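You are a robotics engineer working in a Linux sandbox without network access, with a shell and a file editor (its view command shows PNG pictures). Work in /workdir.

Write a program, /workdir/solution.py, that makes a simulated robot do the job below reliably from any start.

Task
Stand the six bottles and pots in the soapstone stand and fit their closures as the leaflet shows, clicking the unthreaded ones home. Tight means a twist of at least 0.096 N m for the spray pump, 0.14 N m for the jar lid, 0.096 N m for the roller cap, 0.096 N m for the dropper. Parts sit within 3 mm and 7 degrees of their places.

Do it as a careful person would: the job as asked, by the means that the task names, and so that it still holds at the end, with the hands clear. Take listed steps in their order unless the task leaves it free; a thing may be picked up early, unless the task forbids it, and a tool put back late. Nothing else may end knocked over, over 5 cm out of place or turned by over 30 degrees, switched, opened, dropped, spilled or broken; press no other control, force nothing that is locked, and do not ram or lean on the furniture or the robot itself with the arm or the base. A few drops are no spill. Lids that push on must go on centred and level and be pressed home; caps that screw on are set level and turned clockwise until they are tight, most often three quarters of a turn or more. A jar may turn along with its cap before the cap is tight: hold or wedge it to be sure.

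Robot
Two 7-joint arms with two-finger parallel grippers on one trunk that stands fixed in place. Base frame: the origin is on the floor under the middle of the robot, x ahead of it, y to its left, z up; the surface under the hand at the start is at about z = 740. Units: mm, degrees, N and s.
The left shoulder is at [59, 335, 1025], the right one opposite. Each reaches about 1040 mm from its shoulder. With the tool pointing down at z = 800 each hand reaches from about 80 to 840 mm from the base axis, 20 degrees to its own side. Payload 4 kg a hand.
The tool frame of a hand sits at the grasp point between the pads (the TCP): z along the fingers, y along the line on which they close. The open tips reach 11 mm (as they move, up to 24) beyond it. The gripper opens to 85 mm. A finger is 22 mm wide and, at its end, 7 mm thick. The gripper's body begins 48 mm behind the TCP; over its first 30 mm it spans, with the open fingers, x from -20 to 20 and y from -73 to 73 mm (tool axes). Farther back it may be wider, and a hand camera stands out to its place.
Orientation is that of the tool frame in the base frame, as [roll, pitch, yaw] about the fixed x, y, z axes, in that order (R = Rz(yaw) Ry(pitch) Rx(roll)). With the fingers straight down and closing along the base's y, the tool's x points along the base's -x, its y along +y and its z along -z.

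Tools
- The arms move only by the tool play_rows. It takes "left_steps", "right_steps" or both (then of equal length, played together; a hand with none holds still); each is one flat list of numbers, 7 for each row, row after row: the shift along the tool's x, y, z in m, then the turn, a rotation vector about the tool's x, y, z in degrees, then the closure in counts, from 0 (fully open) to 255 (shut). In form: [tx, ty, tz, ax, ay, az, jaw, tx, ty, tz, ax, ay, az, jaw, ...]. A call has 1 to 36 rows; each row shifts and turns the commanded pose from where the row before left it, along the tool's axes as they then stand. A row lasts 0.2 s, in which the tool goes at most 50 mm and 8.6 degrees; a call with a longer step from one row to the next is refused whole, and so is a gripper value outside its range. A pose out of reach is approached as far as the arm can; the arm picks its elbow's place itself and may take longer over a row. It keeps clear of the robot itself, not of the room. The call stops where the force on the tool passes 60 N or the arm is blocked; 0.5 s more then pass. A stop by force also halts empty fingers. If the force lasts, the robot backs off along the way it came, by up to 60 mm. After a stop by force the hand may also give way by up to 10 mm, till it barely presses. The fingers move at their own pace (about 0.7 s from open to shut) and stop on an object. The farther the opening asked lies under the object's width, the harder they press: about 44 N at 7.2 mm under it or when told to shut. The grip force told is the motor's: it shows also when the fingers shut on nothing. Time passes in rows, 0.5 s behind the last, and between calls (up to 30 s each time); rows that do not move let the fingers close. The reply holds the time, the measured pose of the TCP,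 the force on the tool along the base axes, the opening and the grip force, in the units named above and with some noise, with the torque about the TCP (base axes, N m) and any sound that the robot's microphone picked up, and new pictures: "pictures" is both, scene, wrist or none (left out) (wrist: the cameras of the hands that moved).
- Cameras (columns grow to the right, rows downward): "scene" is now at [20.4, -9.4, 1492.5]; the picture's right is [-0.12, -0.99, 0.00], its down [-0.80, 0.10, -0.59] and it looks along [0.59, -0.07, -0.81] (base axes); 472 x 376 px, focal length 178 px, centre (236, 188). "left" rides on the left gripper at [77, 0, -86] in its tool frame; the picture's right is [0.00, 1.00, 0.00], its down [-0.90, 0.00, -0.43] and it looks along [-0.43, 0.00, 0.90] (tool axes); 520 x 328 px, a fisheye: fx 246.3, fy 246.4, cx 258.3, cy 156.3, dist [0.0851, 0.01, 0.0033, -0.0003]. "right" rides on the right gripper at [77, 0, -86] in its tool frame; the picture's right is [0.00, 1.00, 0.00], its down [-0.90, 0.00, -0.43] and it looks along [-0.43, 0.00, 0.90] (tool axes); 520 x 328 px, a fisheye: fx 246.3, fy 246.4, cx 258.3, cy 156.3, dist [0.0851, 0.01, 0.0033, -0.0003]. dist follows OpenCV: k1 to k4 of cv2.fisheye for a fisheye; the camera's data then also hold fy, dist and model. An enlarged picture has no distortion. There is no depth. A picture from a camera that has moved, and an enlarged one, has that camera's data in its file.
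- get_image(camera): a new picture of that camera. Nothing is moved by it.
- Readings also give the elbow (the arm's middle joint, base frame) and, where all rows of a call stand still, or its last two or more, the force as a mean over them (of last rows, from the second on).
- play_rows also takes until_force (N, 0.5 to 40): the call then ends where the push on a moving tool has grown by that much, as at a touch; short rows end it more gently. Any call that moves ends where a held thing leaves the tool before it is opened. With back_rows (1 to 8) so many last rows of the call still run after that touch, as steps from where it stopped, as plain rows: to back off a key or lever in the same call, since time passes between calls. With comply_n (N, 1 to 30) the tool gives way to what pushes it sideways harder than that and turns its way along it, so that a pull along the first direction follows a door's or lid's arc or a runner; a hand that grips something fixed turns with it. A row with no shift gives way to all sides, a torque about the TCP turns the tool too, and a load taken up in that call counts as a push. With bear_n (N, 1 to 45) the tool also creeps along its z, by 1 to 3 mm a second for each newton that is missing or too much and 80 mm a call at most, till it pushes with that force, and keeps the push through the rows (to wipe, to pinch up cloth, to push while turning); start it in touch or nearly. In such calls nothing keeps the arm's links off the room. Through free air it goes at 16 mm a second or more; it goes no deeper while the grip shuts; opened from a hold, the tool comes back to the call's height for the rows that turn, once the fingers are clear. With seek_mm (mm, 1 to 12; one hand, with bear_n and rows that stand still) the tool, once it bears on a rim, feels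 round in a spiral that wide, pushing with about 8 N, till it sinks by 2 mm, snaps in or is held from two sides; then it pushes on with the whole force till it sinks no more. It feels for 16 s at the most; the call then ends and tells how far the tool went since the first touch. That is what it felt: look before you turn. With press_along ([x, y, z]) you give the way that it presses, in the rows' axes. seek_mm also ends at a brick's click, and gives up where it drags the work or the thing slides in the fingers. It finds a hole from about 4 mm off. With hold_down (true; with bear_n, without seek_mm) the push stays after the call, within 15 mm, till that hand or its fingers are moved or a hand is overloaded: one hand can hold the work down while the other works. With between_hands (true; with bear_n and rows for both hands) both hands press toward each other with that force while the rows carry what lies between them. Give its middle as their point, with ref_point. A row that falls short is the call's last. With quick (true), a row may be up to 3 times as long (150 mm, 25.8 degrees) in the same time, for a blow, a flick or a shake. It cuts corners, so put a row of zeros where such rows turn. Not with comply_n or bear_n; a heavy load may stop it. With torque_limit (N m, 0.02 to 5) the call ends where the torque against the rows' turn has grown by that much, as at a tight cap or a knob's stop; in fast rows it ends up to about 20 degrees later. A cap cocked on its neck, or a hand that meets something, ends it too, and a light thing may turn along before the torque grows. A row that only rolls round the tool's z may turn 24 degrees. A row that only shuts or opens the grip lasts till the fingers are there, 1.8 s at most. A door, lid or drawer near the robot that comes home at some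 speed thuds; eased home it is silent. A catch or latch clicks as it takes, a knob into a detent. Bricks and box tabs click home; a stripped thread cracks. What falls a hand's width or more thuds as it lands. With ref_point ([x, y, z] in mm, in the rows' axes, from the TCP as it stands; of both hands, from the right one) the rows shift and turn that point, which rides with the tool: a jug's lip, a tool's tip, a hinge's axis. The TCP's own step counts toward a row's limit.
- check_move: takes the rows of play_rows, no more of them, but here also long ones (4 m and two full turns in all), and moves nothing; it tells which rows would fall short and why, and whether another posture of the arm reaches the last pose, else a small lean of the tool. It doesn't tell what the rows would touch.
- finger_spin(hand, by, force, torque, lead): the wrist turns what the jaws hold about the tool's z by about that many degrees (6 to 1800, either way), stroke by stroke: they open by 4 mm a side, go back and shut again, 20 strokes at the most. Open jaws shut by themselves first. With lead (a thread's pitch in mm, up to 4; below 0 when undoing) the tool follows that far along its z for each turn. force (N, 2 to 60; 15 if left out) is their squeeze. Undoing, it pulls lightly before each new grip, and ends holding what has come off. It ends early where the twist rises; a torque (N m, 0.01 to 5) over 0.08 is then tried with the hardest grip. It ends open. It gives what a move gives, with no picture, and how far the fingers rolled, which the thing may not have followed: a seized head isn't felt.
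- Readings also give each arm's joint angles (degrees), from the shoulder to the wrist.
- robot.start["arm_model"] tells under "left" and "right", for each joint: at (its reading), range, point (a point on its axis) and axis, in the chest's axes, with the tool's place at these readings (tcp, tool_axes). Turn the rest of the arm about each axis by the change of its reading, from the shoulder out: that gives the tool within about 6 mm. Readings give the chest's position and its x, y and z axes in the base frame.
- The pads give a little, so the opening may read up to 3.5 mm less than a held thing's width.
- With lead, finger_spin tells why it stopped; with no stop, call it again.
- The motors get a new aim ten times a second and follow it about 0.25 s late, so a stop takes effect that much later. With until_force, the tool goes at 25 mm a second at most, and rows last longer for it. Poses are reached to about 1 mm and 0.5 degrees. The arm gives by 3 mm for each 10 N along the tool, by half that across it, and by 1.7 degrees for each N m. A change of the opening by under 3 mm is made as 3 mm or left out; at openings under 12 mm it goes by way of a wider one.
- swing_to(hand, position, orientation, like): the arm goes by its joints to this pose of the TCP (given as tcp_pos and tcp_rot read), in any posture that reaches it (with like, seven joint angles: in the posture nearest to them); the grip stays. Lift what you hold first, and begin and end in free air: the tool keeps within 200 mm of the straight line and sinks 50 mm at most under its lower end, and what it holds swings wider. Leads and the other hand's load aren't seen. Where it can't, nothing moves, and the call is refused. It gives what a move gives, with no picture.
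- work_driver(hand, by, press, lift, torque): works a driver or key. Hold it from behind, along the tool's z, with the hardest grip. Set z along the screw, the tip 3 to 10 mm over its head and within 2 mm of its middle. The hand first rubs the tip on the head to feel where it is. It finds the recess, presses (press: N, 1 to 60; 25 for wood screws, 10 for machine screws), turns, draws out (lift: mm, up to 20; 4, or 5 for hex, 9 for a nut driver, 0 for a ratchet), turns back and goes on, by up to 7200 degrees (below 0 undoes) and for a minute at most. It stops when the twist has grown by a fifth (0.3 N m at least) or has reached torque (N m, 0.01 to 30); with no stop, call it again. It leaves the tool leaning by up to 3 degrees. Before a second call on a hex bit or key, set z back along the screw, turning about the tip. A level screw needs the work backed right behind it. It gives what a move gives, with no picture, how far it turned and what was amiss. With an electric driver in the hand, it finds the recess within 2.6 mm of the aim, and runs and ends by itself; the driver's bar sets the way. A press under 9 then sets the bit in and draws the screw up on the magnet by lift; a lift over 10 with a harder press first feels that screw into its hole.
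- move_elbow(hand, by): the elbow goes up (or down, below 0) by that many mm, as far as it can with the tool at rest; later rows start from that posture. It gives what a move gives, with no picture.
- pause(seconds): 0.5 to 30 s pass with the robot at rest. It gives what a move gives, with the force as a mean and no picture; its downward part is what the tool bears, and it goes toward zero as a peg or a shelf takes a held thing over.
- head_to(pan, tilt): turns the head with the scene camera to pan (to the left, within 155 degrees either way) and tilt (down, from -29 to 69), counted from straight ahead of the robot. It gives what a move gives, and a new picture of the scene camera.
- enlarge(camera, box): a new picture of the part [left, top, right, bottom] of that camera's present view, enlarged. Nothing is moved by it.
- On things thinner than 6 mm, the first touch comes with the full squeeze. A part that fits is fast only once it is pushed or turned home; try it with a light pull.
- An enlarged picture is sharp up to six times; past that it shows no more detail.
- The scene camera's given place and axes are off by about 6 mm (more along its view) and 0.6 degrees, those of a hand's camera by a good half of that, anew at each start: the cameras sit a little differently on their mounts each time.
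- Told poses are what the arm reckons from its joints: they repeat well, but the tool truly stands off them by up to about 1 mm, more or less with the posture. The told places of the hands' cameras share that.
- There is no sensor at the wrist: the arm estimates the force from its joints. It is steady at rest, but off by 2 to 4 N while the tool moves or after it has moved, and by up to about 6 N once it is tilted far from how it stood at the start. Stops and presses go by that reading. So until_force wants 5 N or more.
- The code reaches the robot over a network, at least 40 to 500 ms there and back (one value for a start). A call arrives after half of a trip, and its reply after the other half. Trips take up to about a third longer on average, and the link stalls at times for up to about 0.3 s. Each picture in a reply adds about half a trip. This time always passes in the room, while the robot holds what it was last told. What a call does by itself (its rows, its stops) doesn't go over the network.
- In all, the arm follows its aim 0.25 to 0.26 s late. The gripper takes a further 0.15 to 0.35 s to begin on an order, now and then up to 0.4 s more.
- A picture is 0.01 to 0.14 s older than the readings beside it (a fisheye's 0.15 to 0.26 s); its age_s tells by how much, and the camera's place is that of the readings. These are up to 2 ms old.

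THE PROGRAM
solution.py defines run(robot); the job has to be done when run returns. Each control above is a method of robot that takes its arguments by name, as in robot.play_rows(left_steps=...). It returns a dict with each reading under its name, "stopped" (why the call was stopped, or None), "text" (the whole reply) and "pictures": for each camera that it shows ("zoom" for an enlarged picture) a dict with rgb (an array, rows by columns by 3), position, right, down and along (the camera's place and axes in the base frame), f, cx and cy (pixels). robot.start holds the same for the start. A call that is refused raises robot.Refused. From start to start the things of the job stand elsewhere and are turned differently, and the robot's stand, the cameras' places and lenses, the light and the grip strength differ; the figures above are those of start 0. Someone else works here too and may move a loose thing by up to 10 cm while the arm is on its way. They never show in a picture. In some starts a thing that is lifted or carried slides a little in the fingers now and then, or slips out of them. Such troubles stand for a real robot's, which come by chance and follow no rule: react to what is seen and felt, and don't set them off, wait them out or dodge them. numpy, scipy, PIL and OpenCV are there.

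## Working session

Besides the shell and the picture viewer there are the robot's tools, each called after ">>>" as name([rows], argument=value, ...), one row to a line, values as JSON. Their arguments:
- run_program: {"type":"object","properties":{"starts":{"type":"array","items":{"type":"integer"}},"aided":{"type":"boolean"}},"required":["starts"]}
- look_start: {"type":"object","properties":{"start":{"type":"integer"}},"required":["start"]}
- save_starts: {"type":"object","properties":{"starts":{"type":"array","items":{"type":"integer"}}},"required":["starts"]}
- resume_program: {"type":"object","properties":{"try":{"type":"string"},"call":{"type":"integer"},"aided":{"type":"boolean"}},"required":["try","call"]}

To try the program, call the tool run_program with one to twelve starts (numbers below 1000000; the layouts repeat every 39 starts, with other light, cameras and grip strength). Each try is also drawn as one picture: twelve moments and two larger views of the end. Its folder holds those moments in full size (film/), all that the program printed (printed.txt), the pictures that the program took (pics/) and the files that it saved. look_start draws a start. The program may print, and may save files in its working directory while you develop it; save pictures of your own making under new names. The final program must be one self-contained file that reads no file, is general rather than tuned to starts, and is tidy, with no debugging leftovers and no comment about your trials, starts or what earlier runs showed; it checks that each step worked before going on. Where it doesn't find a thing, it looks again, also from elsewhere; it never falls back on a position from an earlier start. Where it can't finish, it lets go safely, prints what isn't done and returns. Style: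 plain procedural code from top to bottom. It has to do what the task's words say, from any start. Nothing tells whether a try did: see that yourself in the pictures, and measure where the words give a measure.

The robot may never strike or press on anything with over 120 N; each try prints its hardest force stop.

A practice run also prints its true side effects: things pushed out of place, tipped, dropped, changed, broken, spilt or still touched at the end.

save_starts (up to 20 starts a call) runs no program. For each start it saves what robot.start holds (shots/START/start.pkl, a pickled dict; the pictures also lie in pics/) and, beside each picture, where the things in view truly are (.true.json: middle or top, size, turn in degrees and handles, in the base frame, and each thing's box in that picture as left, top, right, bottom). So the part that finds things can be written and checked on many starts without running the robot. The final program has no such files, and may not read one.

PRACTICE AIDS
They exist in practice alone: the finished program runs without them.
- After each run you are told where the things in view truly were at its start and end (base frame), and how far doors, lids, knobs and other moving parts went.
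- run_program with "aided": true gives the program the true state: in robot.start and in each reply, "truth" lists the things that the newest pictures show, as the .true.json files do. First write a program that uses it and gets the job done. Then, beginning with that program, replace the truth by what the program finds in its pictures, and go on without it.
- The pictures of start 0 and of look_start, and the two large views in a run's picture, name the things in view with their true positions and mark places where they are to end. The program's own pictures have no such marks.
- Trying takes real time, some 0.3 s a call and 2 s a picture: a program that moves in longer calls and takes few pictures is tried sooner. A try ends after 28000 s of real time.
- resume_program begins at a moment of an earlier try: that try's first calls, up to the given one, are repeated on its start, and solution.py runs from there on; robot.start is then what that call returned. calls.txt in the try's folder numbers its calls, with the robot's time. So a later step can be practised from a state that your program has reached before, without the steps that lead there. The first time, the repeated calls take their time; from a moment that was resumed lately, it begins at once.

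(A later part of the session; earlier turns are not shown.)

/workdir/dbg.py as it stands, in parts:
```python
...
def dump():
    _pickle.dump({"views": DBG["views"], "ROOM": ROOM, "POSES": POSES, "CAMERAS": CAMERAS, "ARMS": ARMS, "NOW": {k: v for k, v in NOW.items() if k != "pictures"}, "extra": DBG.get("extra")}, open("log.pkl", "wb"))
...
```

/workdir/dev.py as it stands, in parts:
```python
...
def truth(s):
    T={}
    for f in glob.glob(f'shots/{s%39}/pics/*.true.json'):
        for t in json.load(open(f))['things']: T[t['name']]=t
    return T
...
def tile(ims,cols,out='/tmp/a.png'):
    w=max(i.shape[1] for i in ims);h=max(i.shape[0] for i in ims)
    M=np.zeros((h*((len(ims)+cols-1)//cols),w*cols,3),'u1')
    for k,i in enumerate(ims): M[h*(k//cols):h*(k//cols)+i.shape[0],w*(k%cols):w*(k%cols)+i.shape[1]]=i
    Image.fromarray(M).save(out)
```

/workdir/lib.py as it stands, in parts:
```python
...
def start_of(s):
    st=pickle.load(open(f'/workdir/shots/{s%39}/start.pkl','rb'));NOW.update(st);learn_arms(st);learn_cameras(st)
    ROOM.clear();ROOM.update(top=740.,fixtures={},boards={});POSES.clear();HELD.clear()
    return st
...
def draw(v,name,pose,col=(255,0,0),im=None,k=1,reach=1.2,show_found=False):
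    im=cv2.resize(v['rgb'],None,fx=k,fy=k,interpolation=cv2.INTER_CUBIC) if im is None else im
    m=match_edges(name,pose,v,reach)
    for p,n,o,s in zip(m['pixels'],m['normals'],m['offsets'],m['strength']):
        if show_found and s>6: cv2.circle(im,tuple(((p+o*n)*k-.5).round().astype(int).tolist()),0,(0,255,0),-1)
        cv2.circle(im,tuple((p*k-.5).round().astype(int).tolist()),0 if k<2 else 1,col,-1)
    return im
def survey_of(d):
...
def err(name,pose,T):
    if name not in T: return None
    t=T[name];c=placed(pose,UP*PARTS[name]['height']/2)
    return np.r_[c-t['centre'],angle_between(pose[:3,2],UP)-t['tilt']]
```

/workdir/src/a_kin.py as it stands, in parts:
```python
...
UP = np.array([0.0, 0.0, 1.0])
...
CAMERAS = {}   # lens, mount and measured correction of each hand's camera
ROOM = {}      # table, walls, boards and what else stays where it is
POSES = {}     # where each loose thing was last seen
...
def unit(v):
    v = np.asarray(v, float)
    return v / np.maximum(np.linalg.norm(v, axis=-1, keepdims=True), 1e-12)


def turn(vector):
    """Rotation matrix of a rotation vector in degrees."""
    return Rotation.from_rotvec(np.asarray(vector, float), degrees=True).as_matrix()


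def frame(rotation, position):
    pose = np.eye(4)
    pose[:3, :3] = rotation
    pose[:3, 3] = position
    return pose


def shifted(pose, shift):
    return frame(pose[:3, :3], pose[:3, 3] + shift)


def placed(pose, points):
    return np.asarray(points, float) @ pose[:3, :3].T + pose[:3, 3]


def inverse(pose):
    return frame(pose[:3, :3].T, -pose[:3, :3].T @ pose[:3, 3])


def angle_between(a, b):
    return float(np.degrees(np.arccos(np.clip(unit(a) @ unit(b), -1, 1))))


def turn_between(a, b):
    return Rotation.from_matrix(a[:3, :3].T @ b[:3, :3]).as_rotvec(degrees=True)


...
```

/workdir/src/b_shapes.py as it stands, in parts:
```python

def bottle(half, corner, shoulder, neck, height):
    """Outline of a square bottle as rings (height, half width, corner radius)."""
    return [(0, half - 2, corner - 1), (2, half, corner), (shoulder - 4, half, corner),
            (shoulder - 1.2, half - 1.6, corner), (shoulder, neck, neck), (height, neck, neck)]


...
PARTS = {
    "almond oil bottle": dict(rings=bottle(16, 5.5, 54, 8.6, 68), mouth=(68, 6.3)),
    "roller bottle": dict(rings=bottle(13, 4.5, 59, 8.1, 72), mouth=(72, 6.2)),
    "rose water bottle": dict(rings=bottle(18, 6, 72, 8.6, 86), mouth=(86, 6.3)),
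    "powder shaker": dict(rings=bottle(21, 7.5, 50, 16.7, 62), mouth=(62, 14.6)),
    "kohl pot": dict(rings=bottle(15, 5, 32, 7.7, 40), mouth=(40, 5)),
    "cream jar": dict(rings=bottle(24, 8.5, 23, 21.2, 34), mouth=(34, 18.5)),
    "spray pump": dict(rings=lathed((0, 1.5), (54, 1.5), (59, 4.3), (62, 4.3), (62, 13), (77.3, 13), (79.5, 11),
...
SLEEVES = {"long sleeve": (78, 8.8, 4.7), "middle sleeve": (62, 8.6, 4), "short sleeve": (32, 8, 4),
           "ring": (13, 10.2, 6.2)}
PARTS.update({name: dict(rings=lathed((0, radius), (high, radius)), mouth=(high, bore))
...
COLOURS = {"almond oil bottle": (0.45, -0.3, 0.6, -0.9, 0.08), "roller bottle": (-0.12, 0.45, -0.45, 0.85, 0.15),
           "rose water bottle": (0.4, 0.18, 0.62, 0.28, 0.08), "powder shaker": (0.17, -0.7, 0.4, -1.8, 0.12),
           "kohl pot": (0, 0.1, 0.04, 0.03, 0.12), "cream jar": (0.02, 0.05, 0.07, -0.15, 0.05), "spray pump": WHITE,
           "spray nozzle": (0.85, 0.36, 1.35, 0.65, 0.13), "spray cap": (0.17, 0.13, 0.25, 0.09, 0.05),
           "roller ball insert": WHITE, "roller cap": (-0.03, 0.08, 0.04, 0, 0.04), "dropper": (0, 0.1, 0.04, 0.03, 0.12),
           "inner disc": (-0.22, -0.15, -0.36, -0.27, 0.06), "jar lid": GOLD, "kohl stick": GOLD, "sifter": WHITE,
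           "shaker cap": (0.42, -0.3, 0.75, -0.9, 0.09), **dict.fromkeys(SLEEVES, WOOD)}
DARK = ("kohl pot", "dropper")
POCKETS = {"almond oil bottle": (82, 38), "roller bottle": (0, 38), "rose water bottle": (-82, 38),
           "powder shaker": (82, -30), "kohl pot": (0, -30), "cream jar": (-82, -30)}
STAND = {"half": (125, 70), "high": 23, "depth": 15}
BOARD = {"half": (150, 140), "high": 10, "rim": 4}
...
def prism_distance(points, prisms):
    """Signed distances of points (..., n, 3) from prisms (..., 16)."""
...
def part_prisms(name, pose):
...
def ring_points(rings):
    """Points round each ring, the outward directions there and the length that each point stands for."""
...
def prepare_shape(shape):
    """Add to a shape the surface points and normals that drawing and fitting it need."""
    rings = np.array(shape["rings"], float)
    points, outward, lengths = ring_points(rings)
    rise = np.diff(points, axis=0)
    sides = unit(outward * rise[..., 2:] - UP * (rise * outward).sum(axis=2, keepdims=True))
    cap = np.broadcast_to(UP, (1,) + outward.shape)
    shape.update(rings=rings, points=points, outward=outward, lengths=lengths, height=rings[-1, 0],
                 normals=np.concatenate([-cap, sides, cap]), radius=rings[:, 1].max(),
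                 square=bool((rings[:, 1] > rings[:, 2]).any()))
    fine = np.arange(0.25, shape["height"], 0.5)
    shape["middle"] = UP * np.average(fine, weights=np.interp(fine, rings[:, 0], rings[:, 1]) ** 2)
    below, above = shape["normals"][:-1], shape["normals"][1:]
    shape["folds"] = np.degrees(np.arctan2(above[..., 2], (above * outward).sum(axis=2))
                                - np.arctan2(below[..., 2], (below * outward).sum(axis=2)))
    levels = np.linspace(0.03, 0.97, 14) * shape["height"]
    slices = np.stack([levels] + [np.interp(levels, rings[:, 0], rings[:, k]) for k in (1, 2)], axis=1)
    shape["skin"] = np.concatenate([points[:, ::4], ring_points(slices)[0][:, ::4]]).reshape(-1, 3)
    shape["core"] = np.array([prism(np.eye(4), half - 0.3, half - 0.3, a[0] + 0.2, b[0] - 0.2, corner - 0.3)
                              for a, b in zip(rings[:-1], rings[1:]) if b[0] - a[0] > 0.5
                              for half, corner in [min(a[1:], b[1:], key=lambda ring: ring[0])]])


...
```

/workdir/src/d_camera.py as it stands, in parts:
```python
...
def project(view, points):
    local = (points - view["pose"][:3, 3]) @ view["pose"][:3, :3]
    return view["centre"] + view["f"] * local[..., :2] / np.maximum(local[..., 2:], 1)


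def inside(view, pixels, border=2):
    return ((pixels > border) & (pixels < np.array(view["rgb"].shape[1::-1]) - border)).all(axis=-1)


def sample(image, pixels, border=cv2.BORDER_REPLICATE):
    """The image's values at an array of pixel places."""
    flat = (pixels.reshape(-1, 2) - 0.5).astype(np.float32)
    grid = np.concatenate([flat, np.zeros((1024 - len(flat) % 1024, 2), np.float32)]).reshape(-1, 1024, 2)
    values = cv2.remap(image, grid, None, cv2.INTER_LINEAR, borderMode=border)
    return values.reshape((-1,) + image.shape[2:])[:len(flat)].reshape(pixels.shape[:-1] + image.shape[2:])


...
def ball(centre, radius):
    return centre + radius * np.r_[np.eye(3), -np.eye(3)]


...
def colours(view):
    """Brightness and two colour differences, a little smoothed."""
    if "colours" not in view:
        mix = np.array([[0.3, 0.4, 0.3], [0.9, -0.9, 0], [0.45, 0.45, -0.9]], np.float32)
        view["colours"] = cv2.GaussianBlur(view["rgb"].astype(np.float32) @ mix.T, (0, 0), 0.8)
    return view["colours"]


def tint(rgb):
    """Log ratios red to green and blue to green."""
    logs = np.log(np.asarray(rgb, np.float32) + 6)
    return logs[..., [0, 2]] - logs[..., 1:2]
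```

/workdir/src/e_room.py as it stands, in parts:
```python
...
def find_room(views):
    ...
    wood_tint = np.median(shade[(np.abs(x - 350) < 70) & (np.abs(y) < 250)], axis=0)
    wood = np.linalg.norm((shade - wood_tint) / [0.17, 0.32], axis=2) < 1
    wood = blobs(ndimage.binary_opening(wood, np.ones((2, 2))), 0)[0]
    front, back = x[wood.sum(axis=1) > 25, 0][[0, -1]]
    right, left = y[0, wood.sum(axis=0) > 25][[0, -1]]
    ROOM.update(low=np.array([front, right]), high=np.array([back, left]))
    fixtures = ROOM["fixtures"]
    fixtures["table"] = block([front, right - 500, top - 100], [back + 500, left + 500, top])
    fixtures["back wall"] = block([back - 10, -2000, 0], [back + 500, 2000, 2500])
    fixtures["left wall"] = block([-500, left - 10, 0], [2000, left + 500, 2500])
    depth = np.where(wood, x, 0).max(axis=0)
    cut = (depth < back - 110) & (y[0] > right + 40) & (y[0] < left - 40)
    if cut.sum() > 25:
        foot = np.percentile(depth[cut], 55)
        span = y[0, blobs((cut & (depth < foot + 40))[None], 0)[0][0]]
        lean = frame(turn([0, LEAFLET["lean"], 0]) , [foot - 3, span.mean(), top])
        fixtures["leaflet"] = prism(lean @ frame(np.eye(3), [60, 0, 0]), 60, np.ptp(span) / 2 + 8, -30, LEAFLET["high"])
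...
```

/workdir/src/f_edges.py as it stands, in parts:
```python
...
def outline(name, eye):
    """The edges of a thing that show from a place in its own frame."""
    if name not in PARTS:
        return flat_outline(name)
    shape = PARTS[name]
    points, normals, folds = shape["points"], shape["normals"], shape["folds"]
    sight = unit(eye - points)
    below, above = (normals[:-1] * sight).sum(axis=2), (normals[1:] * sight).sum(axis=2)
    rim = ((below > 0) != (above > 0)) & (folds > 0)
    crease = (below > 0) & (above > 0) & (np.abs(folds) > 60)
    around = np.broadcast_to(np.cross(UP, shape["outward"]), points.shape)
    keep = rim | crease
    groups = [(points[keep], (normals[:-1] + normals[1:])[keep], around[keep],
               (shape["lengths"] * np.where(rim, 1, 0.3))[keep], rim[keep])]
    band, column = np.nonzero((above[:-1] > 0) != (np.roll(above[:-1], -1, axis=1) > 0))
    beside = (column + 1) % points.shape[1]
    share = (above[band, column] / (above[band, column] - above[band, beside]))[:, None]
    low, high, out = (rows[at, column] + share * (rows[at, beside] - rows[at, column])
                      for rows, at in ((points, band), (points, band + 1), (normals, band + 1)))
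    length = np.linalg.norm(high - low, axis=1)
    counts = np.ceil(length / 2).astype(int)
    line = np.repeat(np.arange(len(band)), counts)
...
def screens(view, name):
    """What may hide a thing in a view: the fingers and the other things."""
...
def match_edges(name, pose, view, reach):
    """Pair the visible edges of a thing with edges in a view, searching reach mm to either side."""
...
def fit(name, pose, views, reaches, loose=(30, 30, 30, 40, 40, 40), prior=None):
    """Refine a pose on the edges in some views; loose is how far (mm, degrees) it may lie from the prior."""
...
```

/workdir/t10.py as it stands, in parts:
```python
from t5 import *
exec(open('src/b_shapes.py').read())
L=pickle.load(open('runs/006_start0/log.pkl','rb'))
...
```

```bash
cd /workdir; python3 - <<'EOF'
s=open('src/b_shapes.py').read()
s=s.replace('''def bottle(half, corner, shoulder, neck, height):
    """Outline of a square bottle as rings (height, half width, corner radius)."""
    return [(0, half - 2, corner - 1), (2, half, corner), (shoulder - 4, half, corner),
            (shoulder - 1.2, half - 1.6, corner), (shoulder, neck, neck), (height, neck, neck)]
''','''def bottle(half, shoulder, neck, height):
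    """Outline of a square bottle as rings (height, half width, corner radius)."""
    corner = 0.48 * half
    return [(0, half - 2, corner - 1), (2, half, corner), (shoulder - 4.5, half, corner),
            (shoulder - 1.3, half - 1.4, corner), (shoulder, neck, neck), (height, neck, neck)]
''')
s=s.replace("bottle(16, 5.5, 54, 8.6, 68), mouth=(68, 6.3)","bottle(16, 54.5, 8.6, 68), mouth=(68, 6)")
s=s.replace("bottle(13, 4.5, 59, 8.1, 72), mouth=(72, 6.2)","bottle(13, 59.5, 8.1, 72), mouth=(72, 6)")
s=s.replace("bottle(18, 6, 72, 8.6, 86), mouth=(86, 6.3)","bottle(18, 72.5, 8.6, 86), mouth=(86, 6)")
s=s.replace("bottle(21, 7.5, 50, 16.7, 62), mouth=(62, 14.6)","bottle(21, 51, 16.7, 62), mouth=(62, 14.3)")
s=s.replace("bottle(15, 5, 32, 7.7, 40), mouth=(40, 5)","bottle(15, 32, 7.7, 40), mouth=(40, 4.1)")
s=s.replace("bottle(24, 8.5, 23, 21.2, 34), mouth=(34, 18.5)","bottle(24, 23.7, 21.2, 34), mouth=(34, 18)")
s=s.replace('''    levels = np.linspace(0.03, 0.97, 14) * shape["height"]
''','''    hull = cv2.convexHull(np.r_[rings[:, [1, 0]], rings[:, [1, 0]] * [-1, 1]].astype(np.float32))[:, 0]
    shape["rests"] = [float(np.degrees(np.arctan2(run[1], run[0]))) for at, run in zip(hull, np.roll(hull, -1, axis=0) - hull)
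                      if run[1] >= 0 and run @ run > 30 and 0.15 < (shape["middle"][1:] - at) @ run / (run @ run) < 0.9]
    shape["extent"] = np.linalg.norm(points - shape["middle"], axis=2).max()
    levels = np.linspace(0.03, 0.97, 14) * shape["height"]
''')
s=s.replace('"ring": (13, 10.2, 6.2)','"ring": (10, 10.2, 6.2)')
s=s.replace('DARK = ("kohl pot", "dropper")','DARK = ("kohl pot", "dropper")\nMIRRORING = ("roller cap",)\nSLEEVED = {"spray pump": "long sleeve", "dropper": "middle sleeve", "kohl stick": "short sleeve", "roller ball insert": "ring"}')
s=s.replace('"roller cap": (-0.03, 0.08, 0.04, 0, 0.04)','"roller cap": (-0.08, 0.1, 0.08, -0.02, 0.06)')
open('src/b_shapes.py','w').write(s)
s=open('src/f_edges.py').read()
s=s.replace('''    crease = (below > 0) & (above > 0) & (np.abs(folds) > 60)
''','''    flat = np.maximum(np.abs(normals[:-1, :, 2]), np.abs(normals[1:, :, 2])) > 0.99
    crease = (below > 0) & (above > 0) & (np.abs(folds) > np.where(flat, 30, 60))
''').replace("np.where(rim, 1, 0.3)","np.where(rim, 1, 0.4)")
open('src/f_edges.py','w').write(s)
EOF
cat > src/g_find.py <<'EOF'


def hues(view):
    """For each pixel: its tint against the stand's, its brightness against the picture's, and its contrast."""
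    if "hues" not in view:
        smooth = cv2.GaussianBlur(view["rgb"].astype(np.float32), (0, 0), 1.0)
        bright = np.log(smooth.max(axis=2) + 6)
        scale = view["f"] / max(view["pose"][2, 3] - ROOM["top"], 100)
        contrast = cv2.GaussianBlur(np.hypot(*np.gradient(bright)) * scale, (0, 0), 1.5 * scale)
        view["hues"] = np.dstack([tint(smooth) - CAMERAS[view["hand"]]["white"],
                                  bright - np.percentile(bright[::8, ::8], 60), contrast]).astype(np.float32)
    return view["hues"]


def likeness(name, hue):
    """From 0 to 1: how well hues agree with a thing's colour."""
    start, run = np.array(COLOURS[name][:2]), np.subtract(COLOURS[name][2:4], COLOURS[name][:2])
    off = hue[..., :2] - start
    off = off - np.clip(off @ run / (run @ run), 0, 1)[..., None] * run
    alike = np.exp(-0.5 * (off * off).sum(axis=-1) / COLOURS[name][4] ** 2)
    dark = np.clip((-0.3 - hue[..., 2]) / 0.35, 0, 1)
    if name in DARK:
        return alike * dark
    if name in MIRRORING:
        return alike * np.clip((hue[..., 3] - 0.03) / 0.06, 0, 1) * (1 - 0.7 * dark)
    return alike * (1 - dark) if COLOURS[name][4] < 0.055 else alike


def templates(name):
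    """A thing's outline, thinned to few points, for each direction from which it may be seen."""
    shape = PARTS[name]
    if "templates" not in shape:
        table = []
        for pitch in np.arange(3.75, 180, 7.5):
            for spin in np.arange(5, 90, 10) if shape["square"] else [0]:
                edges = outline(name, shape["middle"] + 330 * turn(UP * spin) @ turn([0, pitch, 0]) @ UP)
                total = np.cumsum(edges["weights"])
                picks = np.searchsorted(total, (np.arange(44) + 0.5) / 44 * total[-1])
                table.append(np.c_[edges["points"], edges["outward"], edges["outer"]][picks])
        shape["templates"] = np.array(table).reshape(24, -1, 44, 7)
    return shape["templates"]


def attitudes(name):
    """The ways in which a thing may lie or stand, and which of them need nothing to lean on."""
    shape = PARTS[name]
    leaning = (68, 79, 100, 111, 122) if shape["height"] > 6 * shape["radius"] else range(15, 170, 15)
    tilts = shape["rests"] + [tilt for tilt in leaning if np.abs(np.subtract(shape["rests"], tilt)).min() > 8]
    rotations = []
    for tilt in (0,) if name in SLEEVES else tilts:
        count = max(1, round(np.sin(np.radians(tilt)) * np.clip(0.7 * shape["height"], 24, 60)))
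        spins = (0,) if not shape["square"] else (0, 15, 30, 45, 60, 75) if count == 1 else (0, 22, 45, 68)
        rotations += [(heading, tilt, spin) for heading in np.arange(count) * 360 / count for spin in spins]
    steady = [tilt in shape["rests"] and (spin == 0 or tilt % 180 == 0) for _, tilt, spin in rotations]
    return Rotation.from_euler("ZYZ", rotations, degrees=True).as_matrix(), np.array(steady)


def evidence(name, view, centre, radius):
    """Round a place, for sixteen outward directions: how much each spot looks like the thing's edge."""
    scale = view["f"] / np.linalg.norm(centre - view["pose"][:3, 3])
    cell, half = 1.3 * scale, int(radius / 1.3) + 2
    corner = project(view, centre) - cell * half
    pixels = corner + cell * np.stack(np.meshgrid(*[np.arange(2 * half)] * 2), axis=-1)
    picture = sample(cv2.GaussianBlur(colours(view), (0, 0), 0.35 * cell), pixels)
    slack = 2 if PARTS[name]["extent"] < 24 else 3
    alike = cv2.GaussianBlur(likeness(name, sample(hues(view), pixels)).astype(np.float32), (0, 0), 0.65 * slack)
    down, right = np.gradient(picture, axis=(0, 1))
    whole = (down ** 2 + right ** 2).sum(axis=2) + 1e-6
    slopes = np.gradient(alike)
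    maps = np.zeros((2, 16, 2 * half, 2 * half), np.float32)
    for k, angle in enumerate(np.arange(8) * np.pi / 8):
        part = ((np.cos(angle) * right + np.sin(angle) * down) ** 2).sum(axis=2)
        edge = ((part / whole) ** 3 * part / (part + 50)).astype(np.float32)
        edge = cv2.GaussianBlur(cv2.dilate(edge, np.ones((slack, slack)), anchor=(slack - 2, slack - 2)), (0, 0), 0.4 * slack)
        fall = -1.5 * slack * (np.cos(angle) * slopes[1] + np.sin(angle) * slopes[0])
        maps[0, k], maps[0, k + 8], maps[1, k], maps[1, k + 8] = edge, edge, edge + fall, edge - fall
    return np.where(inside(view, pixels) & ~covered(view, name, pixels), maps, np.float32(0.5)), corner, cell


def covered(view, name, pixels, grow=0.0):
    """Which pixels of a view show the fingers or things other than the named one."""
    mask = np.zeros(view["rgb"].shape[:2], np.uint8)
    rows = screens(view, name)
    for row in rows[inside(view, project(view, rows[:, 9:12]), -200)]:
        half, corner = row[12] + grow, row[15]
        ring = ring_points([(0, half, corner)])[0][0, ::3] * [1, (row[13] + grow) / half, 0]
        points = np.r_[ring + UP * (row[14] + grow), ring - UP * (row[14] + grow)] @ row[:9].reshape(3, 3).T + row[9:12]
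        cv2.fillConvexPoly(mask, cv2.convexHull(np.clip(project(view, points), -3000, 3000).astype(np.int32)), 1)
    return sample(mask, pixels) > 0


def floors(place, radius):
    """The heights of what a thing near a place may rest on."""
    levels = []
    for pose, half in [(pose, BOARD["half"]) for pose in ROOM["boards"].values()] + [(POSES["stand"], STAND["half"])]:
        beyond = (np.abs(placed(inverse(pose), [*place[:2], 0])[:2]) - half).max()
        if beyond <= -radius:
            return [pose[2, 3]]
        if beyond < radius:
            levels += [pose[2, 3], (pose[2, 3] + ROOM["top"]) / 2]
    return levels + [ROOM["top"]]


def guesses(name, place, views, count):
    """The poses near a place at which a thing's outline agrees best with some views."""
    shape, table = PARTS[name], templates(name)
    rotations, steady = attitudes(name)
    skin = shape["points"][:, ::4].reshape(-1, 3) - shape["middle"]
    centres = np.c_[np.tile(place[:2], (len(rotations), 1)), -(rotations[:, 2] @ skin.T).min(axis=1)]
    spread = np.arange(-6, 7) * np.clip(shape["extent"] / 11, 1.5, 3)
    levels = np.unique(floors(place, shape["extent"]))
    centres[:, 2] += levels[0]
    shifts = np.stack(np.meshgrid(spread, spread, levels - levels[0]), axis=-1).reshape(-1, 3)
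    scores = np.zeros((len(rotations), len(shifts)), np.float32)
    middle = centres.mean(axis=0)
    for view in views:
        maps, corner, cell = evidence(name, view, middle, 1.25 * shape["extent"] + 0.5 * np.ptp(centres[:, 2]) + 28)
        eye = np.einsum("nij,ni->nj", rotations, unit(view["pose"][:3, 3] - centres))
        heading = np.degrees(np.arctan2(eye[:, 1], eye[:, 0])) % 360
        rest = heading % 90 if shape["square"] else 0 * heading
        edges = table[np.minimum(np.degrees(np.arccos(eye[:, 2])) // 7.5, 23).astype(int), (rest // 10).astype(int) % 9]
        turned = (rotations @ turn((heading - rest)[:, None] * UP)).transpose(0, 2, 1)
        points = (edges[..., :3] - shape["middle"]) @ turned + centres[:, None]
        pixels = project(view, points)
        outward = project(view, points + edges[..., 3:6] @ turned) - pixels
        bins = np.round(np.arctan2(outward[..., 1], outward[..., 0]) * 8 / np.pi) % 16 + 16 * edges[..., 6]
        size = maps.shape[-1]
        cells = np.clip(np.round((pixels - corner) / cell), 0, size - 1)
        moves = np.round((project(view, middle + shifts) - project(view, middle)) / cell) @ [1, size]
        index = ((bins * size + cells[..., 1]) * size + cells[..., 0]).astype(np.int32)
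        for column in index.T:
            scores += maps.take(column[:, None] + moves.astype(np.int32), mode="clip")
    best, poses = scores.max(axis=1) / 44 / len(views) + 0.1 * steady, []
    while len(poses) < count and np.isfinite(best.max()):
        k = best.argmax()
        poses.append((best[k], frame(rotations[k], centres[k] + shifts[scores[k].argmax()] - rotations[k] @ shape["middle"])))
        alike = rotations[:, :, 2] @ rotations[k, :, 2] > np.cos(np.radians(min(32, 900 / shape["height"])))
        if shape["square"]:
            alike &= np.abs(rotations[k, :, 0] @ rotations[:, :, :2]).max(axis=1) > 0.9
        best[alike] = -np.inf
    return poses


def rested(name, pose):
    """The nearest pose in which a thing lies flat on the table, a board or the stand; None if far from any."""
    shape = PARTS[name]
    heading = np.degrees(np.arctan2(pose[1, 2], pose[0, 2]))
    tilt = min(shape["rests"], key=lambda rest: abs(rest - angle_between(pose[:3, 2], UP)), default=90)
    rotation = turn(unit(np.cross(UP, pose[:3, 2] + [1e-9, 0, 0])) * (tilt - angle_between(pose[:3, 2], UP))) @ pose[:3, :3]
    if shape["square"] and tilt % 180:
        choices = [turn(UP * heading) @ turn([0, tilt, 0]) @ turn(UP * spin) for spin in range(0, 360, 90)]
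        rotation = max(choices, key=lambda choice: choice[:, 0] @ pose[:3, 0])
    centre = placed(pose, shape["middle"])
    flat = frame(rotation, centre - rotation @ shape["middle"])
    drop = placed(flat, shape["skin"])[:, 2].min() - floors(centre, 0)[0]
    return shifted(flat, -UP * drop) if abs(drop) < 6 and np.linalg.norm(turn_between(pose, flat)) < 28 else None


def merit(name, pose, views):
    """How much speaks for a pose: edges found and colours that agree, less those that are missing."""
    total = length = 0.0
    for view in views:
        match = match_edges(name, pose, view, 1.2)
        near = np.exp(-(match["offsets"] / np.hypot(1.0, 0.7 * match["scale"])) ** 2)
        found = near * np.clip((match["strength"] - 3) / 8, 0, 1)
        within, without = (likeness(name, sample(hues(view), match["pixels"] + match["normals"] * match["scale"] * step))
                           for step in (-1.5, 2.0))
        total += match["weights"] @ (found - 0.4 + 0.4 * match["outer"] * (within - without - 0.3))
        length += match["weights"] @ match["outer"]
    return total / (length + 40)


def refined(name, pose, views, reaches=(4, 3, 2, 1.5, 1.2)):
    """The merit and pose that a rough pose leads to; lying flat is favoured over leaning."""
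    pose = fit(name, pose, views, reaches, (8, 8, 4) + ((0.2,) * 3 if name in SLEEVES else (12,) * 3))
    score, flat = merit(name, pose, views), rested(name, pose)
    if flat is not None:
        flat = fit(name, flat, views, (2.5, 1.5, 1.2), (8, 8, 0.5, 0.3, 0.3, 12))
        score, pose = max((score, pose), (merit(name, flat, views) + 0.06, flat), key=lambda pair: pair[0])
    return score, pose


def views_of(place, views, count):
    """Some of the views that show a place, from directions as unlike as can be."""
    place = np.array([*place[:2], ROOM["top"] + 25])
    views = [view for view in views if inside(view, project(view, place), 4)]
    rays = [unit(view["pose"][:3, 3] - place) for view in views]
    worth = [ray[2] ** 2 * (1 if inside(view, project(view, ball(place, 35))).all() else 0.4)
             for ray, view in zip(rays, views)]
    chosen = []
    while len(chosen) < min(count, len(views)):
        chosen.append(max(range(len(views)), key=lambda k: worth[k] * min(
            [40] + [angle_between(rays[k], rays[other]) for other in chosen])))
    return [views[k] for k in dict.fromkeys(chosen)]


def search_at(name, place, views, least=0.0, count=6):
    """The merit and the best pose of a thing near a place."""
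    views = views_of(place, views, 5)
    best = (-1.0, None)
    for score, pose in guesses(name, place, views[:4], count) if views else ():
        if score > least:
            best = max(best, refined(name, pose, views), key=lambda pair: pair[0])
            least = max(least, 0.8 * score)
    return best


def search_sleeve(name, views):
    """The merit and the best pose of a thing standing in its sleeve."""
    sleeve = SLEEVED[name]
    views = views_of(POSES[sleeve][:3, 3], views, 5)
    shoulder = next(ring[0] for ring in PARTS[name]["rings"] if ring[1] > SLEEVES[sleeve][2] + 1)
    pose = fit(name, shifted(POSES[sleeve], UP * (SLEEVES[sleeve][0] - shoulder)), views, (3, 2, 1.2), (2, 2, 3, 2, 2, 2))
    return merit(name, pose, views), pose


def colour_spots(names, views):
    """For each thing, the places on the table where the views agree on its colour."""
    step = 3
    grid = np.stack(np.meshgrid(*[np.arange(low, high, step) for low, high in zip(ROOM["low"], ROOM["high"])],
                                indexing="ij"), axis=-1)
    points = np.c_[grid.reshape(-1, 2), np.full(grid[..., 0].size, ROOM["top"] + 19)]
    cells, shades = [], []
    for view in views:
        pixels = project(view, points)
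        shown = np.nonzero(inside(view, pixels))[0]
        cells.append(shown[~covered(view, None, pixels[shown], 2.5)])
        shades.append(sample(hues(view), pixels[cells[-1]]))
    cells, shades = np.concatenate(cells), np.concatenate(shades)
    counts = np.bincount(cells, minlength=len(points)) + 0.5
    free = prism_distance(points, np.array([ROOM["fixtures"].get("leaflet", ROOM["fixtures"]["back wall"])]))[0] > 6
    on_stand = (np.abs(placed(inverse(POSES["stand"]), points)[:, :2]) < np.add(STAND["half"], 4)).all(axis=1)
    on_board = sum((np.abs(placed(inverse(pose), points)[:, :2]) < np.subtract(BOARD["half"], 16)).all(axis=1)
                   for pose in ROOM["boards"].values())
    spots = {}
    for name in names:
        votes = np.bincount(cells, likeness(name, shades), len(points)) / counts * free
        votes *= on_board if name in SLEEVES else np.where(on_stand & (abs(COLOURS[name][0]) < 0.1), 0.2, 1)
        shape = PARTS[name]
        sizes = [shape["radius"]] + [0.6 * shape["height"]] * (shape["square"] and shape["height"] > 2.8 * shape["radius"])
        found = []
        for size in sizes:
            near, wide = (ndimage.gaussian_filter(votes.reshape(grid.shape[:2]), 0.55 * size / step * k) for k in (1, 3))
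            peak = near - 0.7 * wide
            tops = (peak == ndimage.maximum_filter(peak, 5)) & (peak > max(0.02, 0.2 * peak.max()))
            found += zip(peak[tops] / max(peak.max(), 1e-6), grid[tops])
        spots[name] = []
        for _, place in sorted(found, key=lambda pair: -pair[0]):
            if all(np.linalg.norm(place - earlier) > 7 for earlier in spots[name]):
                spots[name].append(place)
    return spots


def overlap(name, pose):
    """How deep a thing at a pose would be inside the others."""
    rows = [row for thing, at in POSES.items() if thing not in (name, "stand") for row in part_prisms(thing, at)]
    shape = PARTS[name]
    points = placed(pose, np.r_[shape["skin"][::3], np.linspace(0, shape["height"], 12)[:, None] * UP])
    return -prism_distance(points, np.array(rows)).min() if rows else -1.0


def search(names, views):
    """Look for things in views and note those found, the plainest first; returns the places left in doubt."""
    for enough, tries in ((0.42, 3), (0.3, 6), (0.18, 10)):
        found = []
        for name, places in colour_spots([name for name in names if name not in POSES], views).items():
            least = 0.45
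            if SLEEVED.get(name) in POSES:
                found.append((*search_sleeve(name, views), name, True))
            for place in places[:tries]:
                found.append((*search_at(name, place, views, least), name, False))
                least = max(least, found[-1][0] + 0.15)
        found.sort(key=lambda entry: -entry[0] * PARTS[entry[2]]["radius"] ** 0.3)
        for score, pose, name, sleeved in found:
            if score > enough and name not in POSES and (sleeved or overlap(name, pose) < 3.5):
                POSES[name] = pose
    return [(name, pose) for score, pose, name, _ in found if name not in POSES and score > 0 and overlap(name, pose) < 6]
EOF
cat > t20.py <<'EOF'
exec(open('lib.py').read())
for d in sys.argv[1:]:
    L,V=survey_of(d if '_' in d else '010_start'+d);s=int(d.split('start')[-1]);T=truth(s);t=time.time()
    F=search(list(PARTS),V);out=[f'== {d} t{time.time()-t:.0f}'];ms=[]
    for n in PARTS:
        if n in POSES:
            vs=views_of(placed(POSES[n],PARTS[n]['middle']),V,5);m=merit(n,POSES[n],vs);e=err(n,POSES[n],T);ms.append(m)
            if m<.25 or (e is not None and (abs(e[:2]).max()>3 or abs(e[3])>7)): out.append(f'  {n} {m:.2f} {e.round() if e is not None else POSES[n][:3,3].round()}')
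        else: out.append(f'  {n} MISSING {T.get(n,{}).get("centre")} {[p[:3,3].round().tolist() for k,p in F if k==n][:2]}')
    print('\n'.join(out),flush=True)
    pickle.dump((dict(POSES),F),open(f'/tmp/found{s}.pkl','wb'))
EOF
export OMP_NUM_THREADS=1 OPENBLAS_NUM_THREADS=1; (python3 t20.py 0 3 6 9 10 14 > /tmp/o1 2>&1 &  python3 t20.py 18 19 21 27 30 33 > /tmp/o2 2>&1; wait); cat /tmp/o1 /tmp/o2
```

```text
Traceback (most recent call last):
  File "/workdir/t20.py", line 4, in <module>
    F=search(list(PARTS),V);out=[f'== {d} t{time.time()-t:.0f}'];ms=[]
  File "/workdir/src/g_find.py", line 266, in search
    for name, places in colour_spots([name for name in names if name not in POSES], views).items():
                        ~~~~~~~~~~~~^^^^^^^^^^^^^^^^^^^^^^^^^^^^^^^^^^^^^^^^^^^^^^^^^^^^^^
  File "/workdir/src/g_find.py", line 240, in colour_spots
    sizes = [shape["radius"]] + [0.6 * shape["height"]] * (shape["square"] and shape["height"] > 2.8 * shape["radius"])
                                ~~~~~~~~~~~~~~~~~~~~~~~~^~~~~~~~~~~~~~~~~~~~~~~~~~~~~~~~~~~~~~~~~~~~~~~~~~~~~~~~~~~~~~~
TypeError: can't multiply sequence by non-int of type 'numpy.bool'
Traceback (most recent call last):
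  File "/workdir/t20.py", line 4, in <module>
    F=search(list(PARTS),V);out=[f'== {d} t{time.time()-t:.0f}'];ms=[]
  File "/workdir/src/g_find.py", line 266, in search
    for name, places in colour_spots([name for name in names if name not in POSES], views).items():
                        ~~~~~~~~~~~~^^^^^^^^^^^^^^^^^^^^^^^^^^^^^^^^^^^^^^^^^^^^^^^^^^^^^^
  File "/workdir/src/g_find.py", line 240, in colour_spots
    sizes = [shape["radius"]] + [0.6 * shape["height"]] * (shape["square"] and shape["height"] > 2.8 * shape["radius"])
                                ~~~~~~~~~~~~~~~~~~~~~~~~^~~~~~~~~~~~~~~~~~~~~~~~~~~~~~~~~~~~~~~~~~~~~~~~~~~~~~~~~~~~~~~
TypeError: can't multiply sequence by non-int of type 'numpy.bool'
```

```bash
cd /workdir; sed -i 's/sizes = \[shape\["radius"\]\] + \[0.6 \* shape\["height"\]\] \* (shape\["square"\] and shape\["height"\] > 2.8 \* shape\["radius"\])/sizes = {shape["radius"], max(shape["radius"], 0.5 * shape["height"] * shape["square"])}/' src/g_find.py
cat > par.sh <<'EOF'
#!/bin/bash
# par.sh script args... : split args over two processes
export OMP_NUM_THREADS=1 OPENBLAS_NUM_THREADS=1; s=$1; shift; a=("$@"); h=$(( (${#a[@]}+1)/2 ))
python3 $s "${a[@]:0:$h}" > /tmp/o1 2>&1 & python3 $s "${a[@]:$h}" > /tmp/o2 2>&1; wait; cat /tmp/o1 /tmp/o2
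EOF
chmod +x par.sh; ./par.sh t20.py 0 3 6 9 10 14 18 19 21 27 30 33
```

```text
== 0 t25
  roller bottle 0.00 [-1. -1. -0. -0.]
== 3 t36
  kohl pot 0.25 [ 0. -0. -0.  0.]
  roller cap MISSING [547.0, 101.0, 762.0] [[561.0, 106.0, 763.0], [942.0, -161.0, 754.0]]
  sifter 0.51 [ -1.  -0.   1. -18.]
== 6 t25
== 9 t23
== 10 t26
  roller cap 0.00 [ 451. -634.  -10.    0.]
== 14 t57
  spray pump MISSING [717.0, 205.0, 800.0] []
  roller cap 0.15 [ 0.  0. -0.  0.]
  long sleeve MISSING None [[717.0, 205.0, 751.0]]
== 18 t41
  roller cap 0.18 [ 2.  1.  2. -0.]
  sifter MISSING [483.0, -478.0, 747.0] []
== 19 t26
  roller cap 0.19 [-0.  3.  2. -1.]
  shaker cap 0.12 [ 412. -302.  740.]
== 21 t61
  roller cap MISSING [471.0, 244.0, 752.0] [[472.0, 260.0, 752.0], [449.0, -406.0, 752.0]]
  sifter MISSING [464.0, -408.0, 747.0] [[464.0, 249.0, 754.0]]
== 27 t40
== 30 t58
  roller cap 0.18 [-1.  0.  0.  0.]
== 33 t62
  roller cap 0.21 [ 0.  1. -0. -0.]
```

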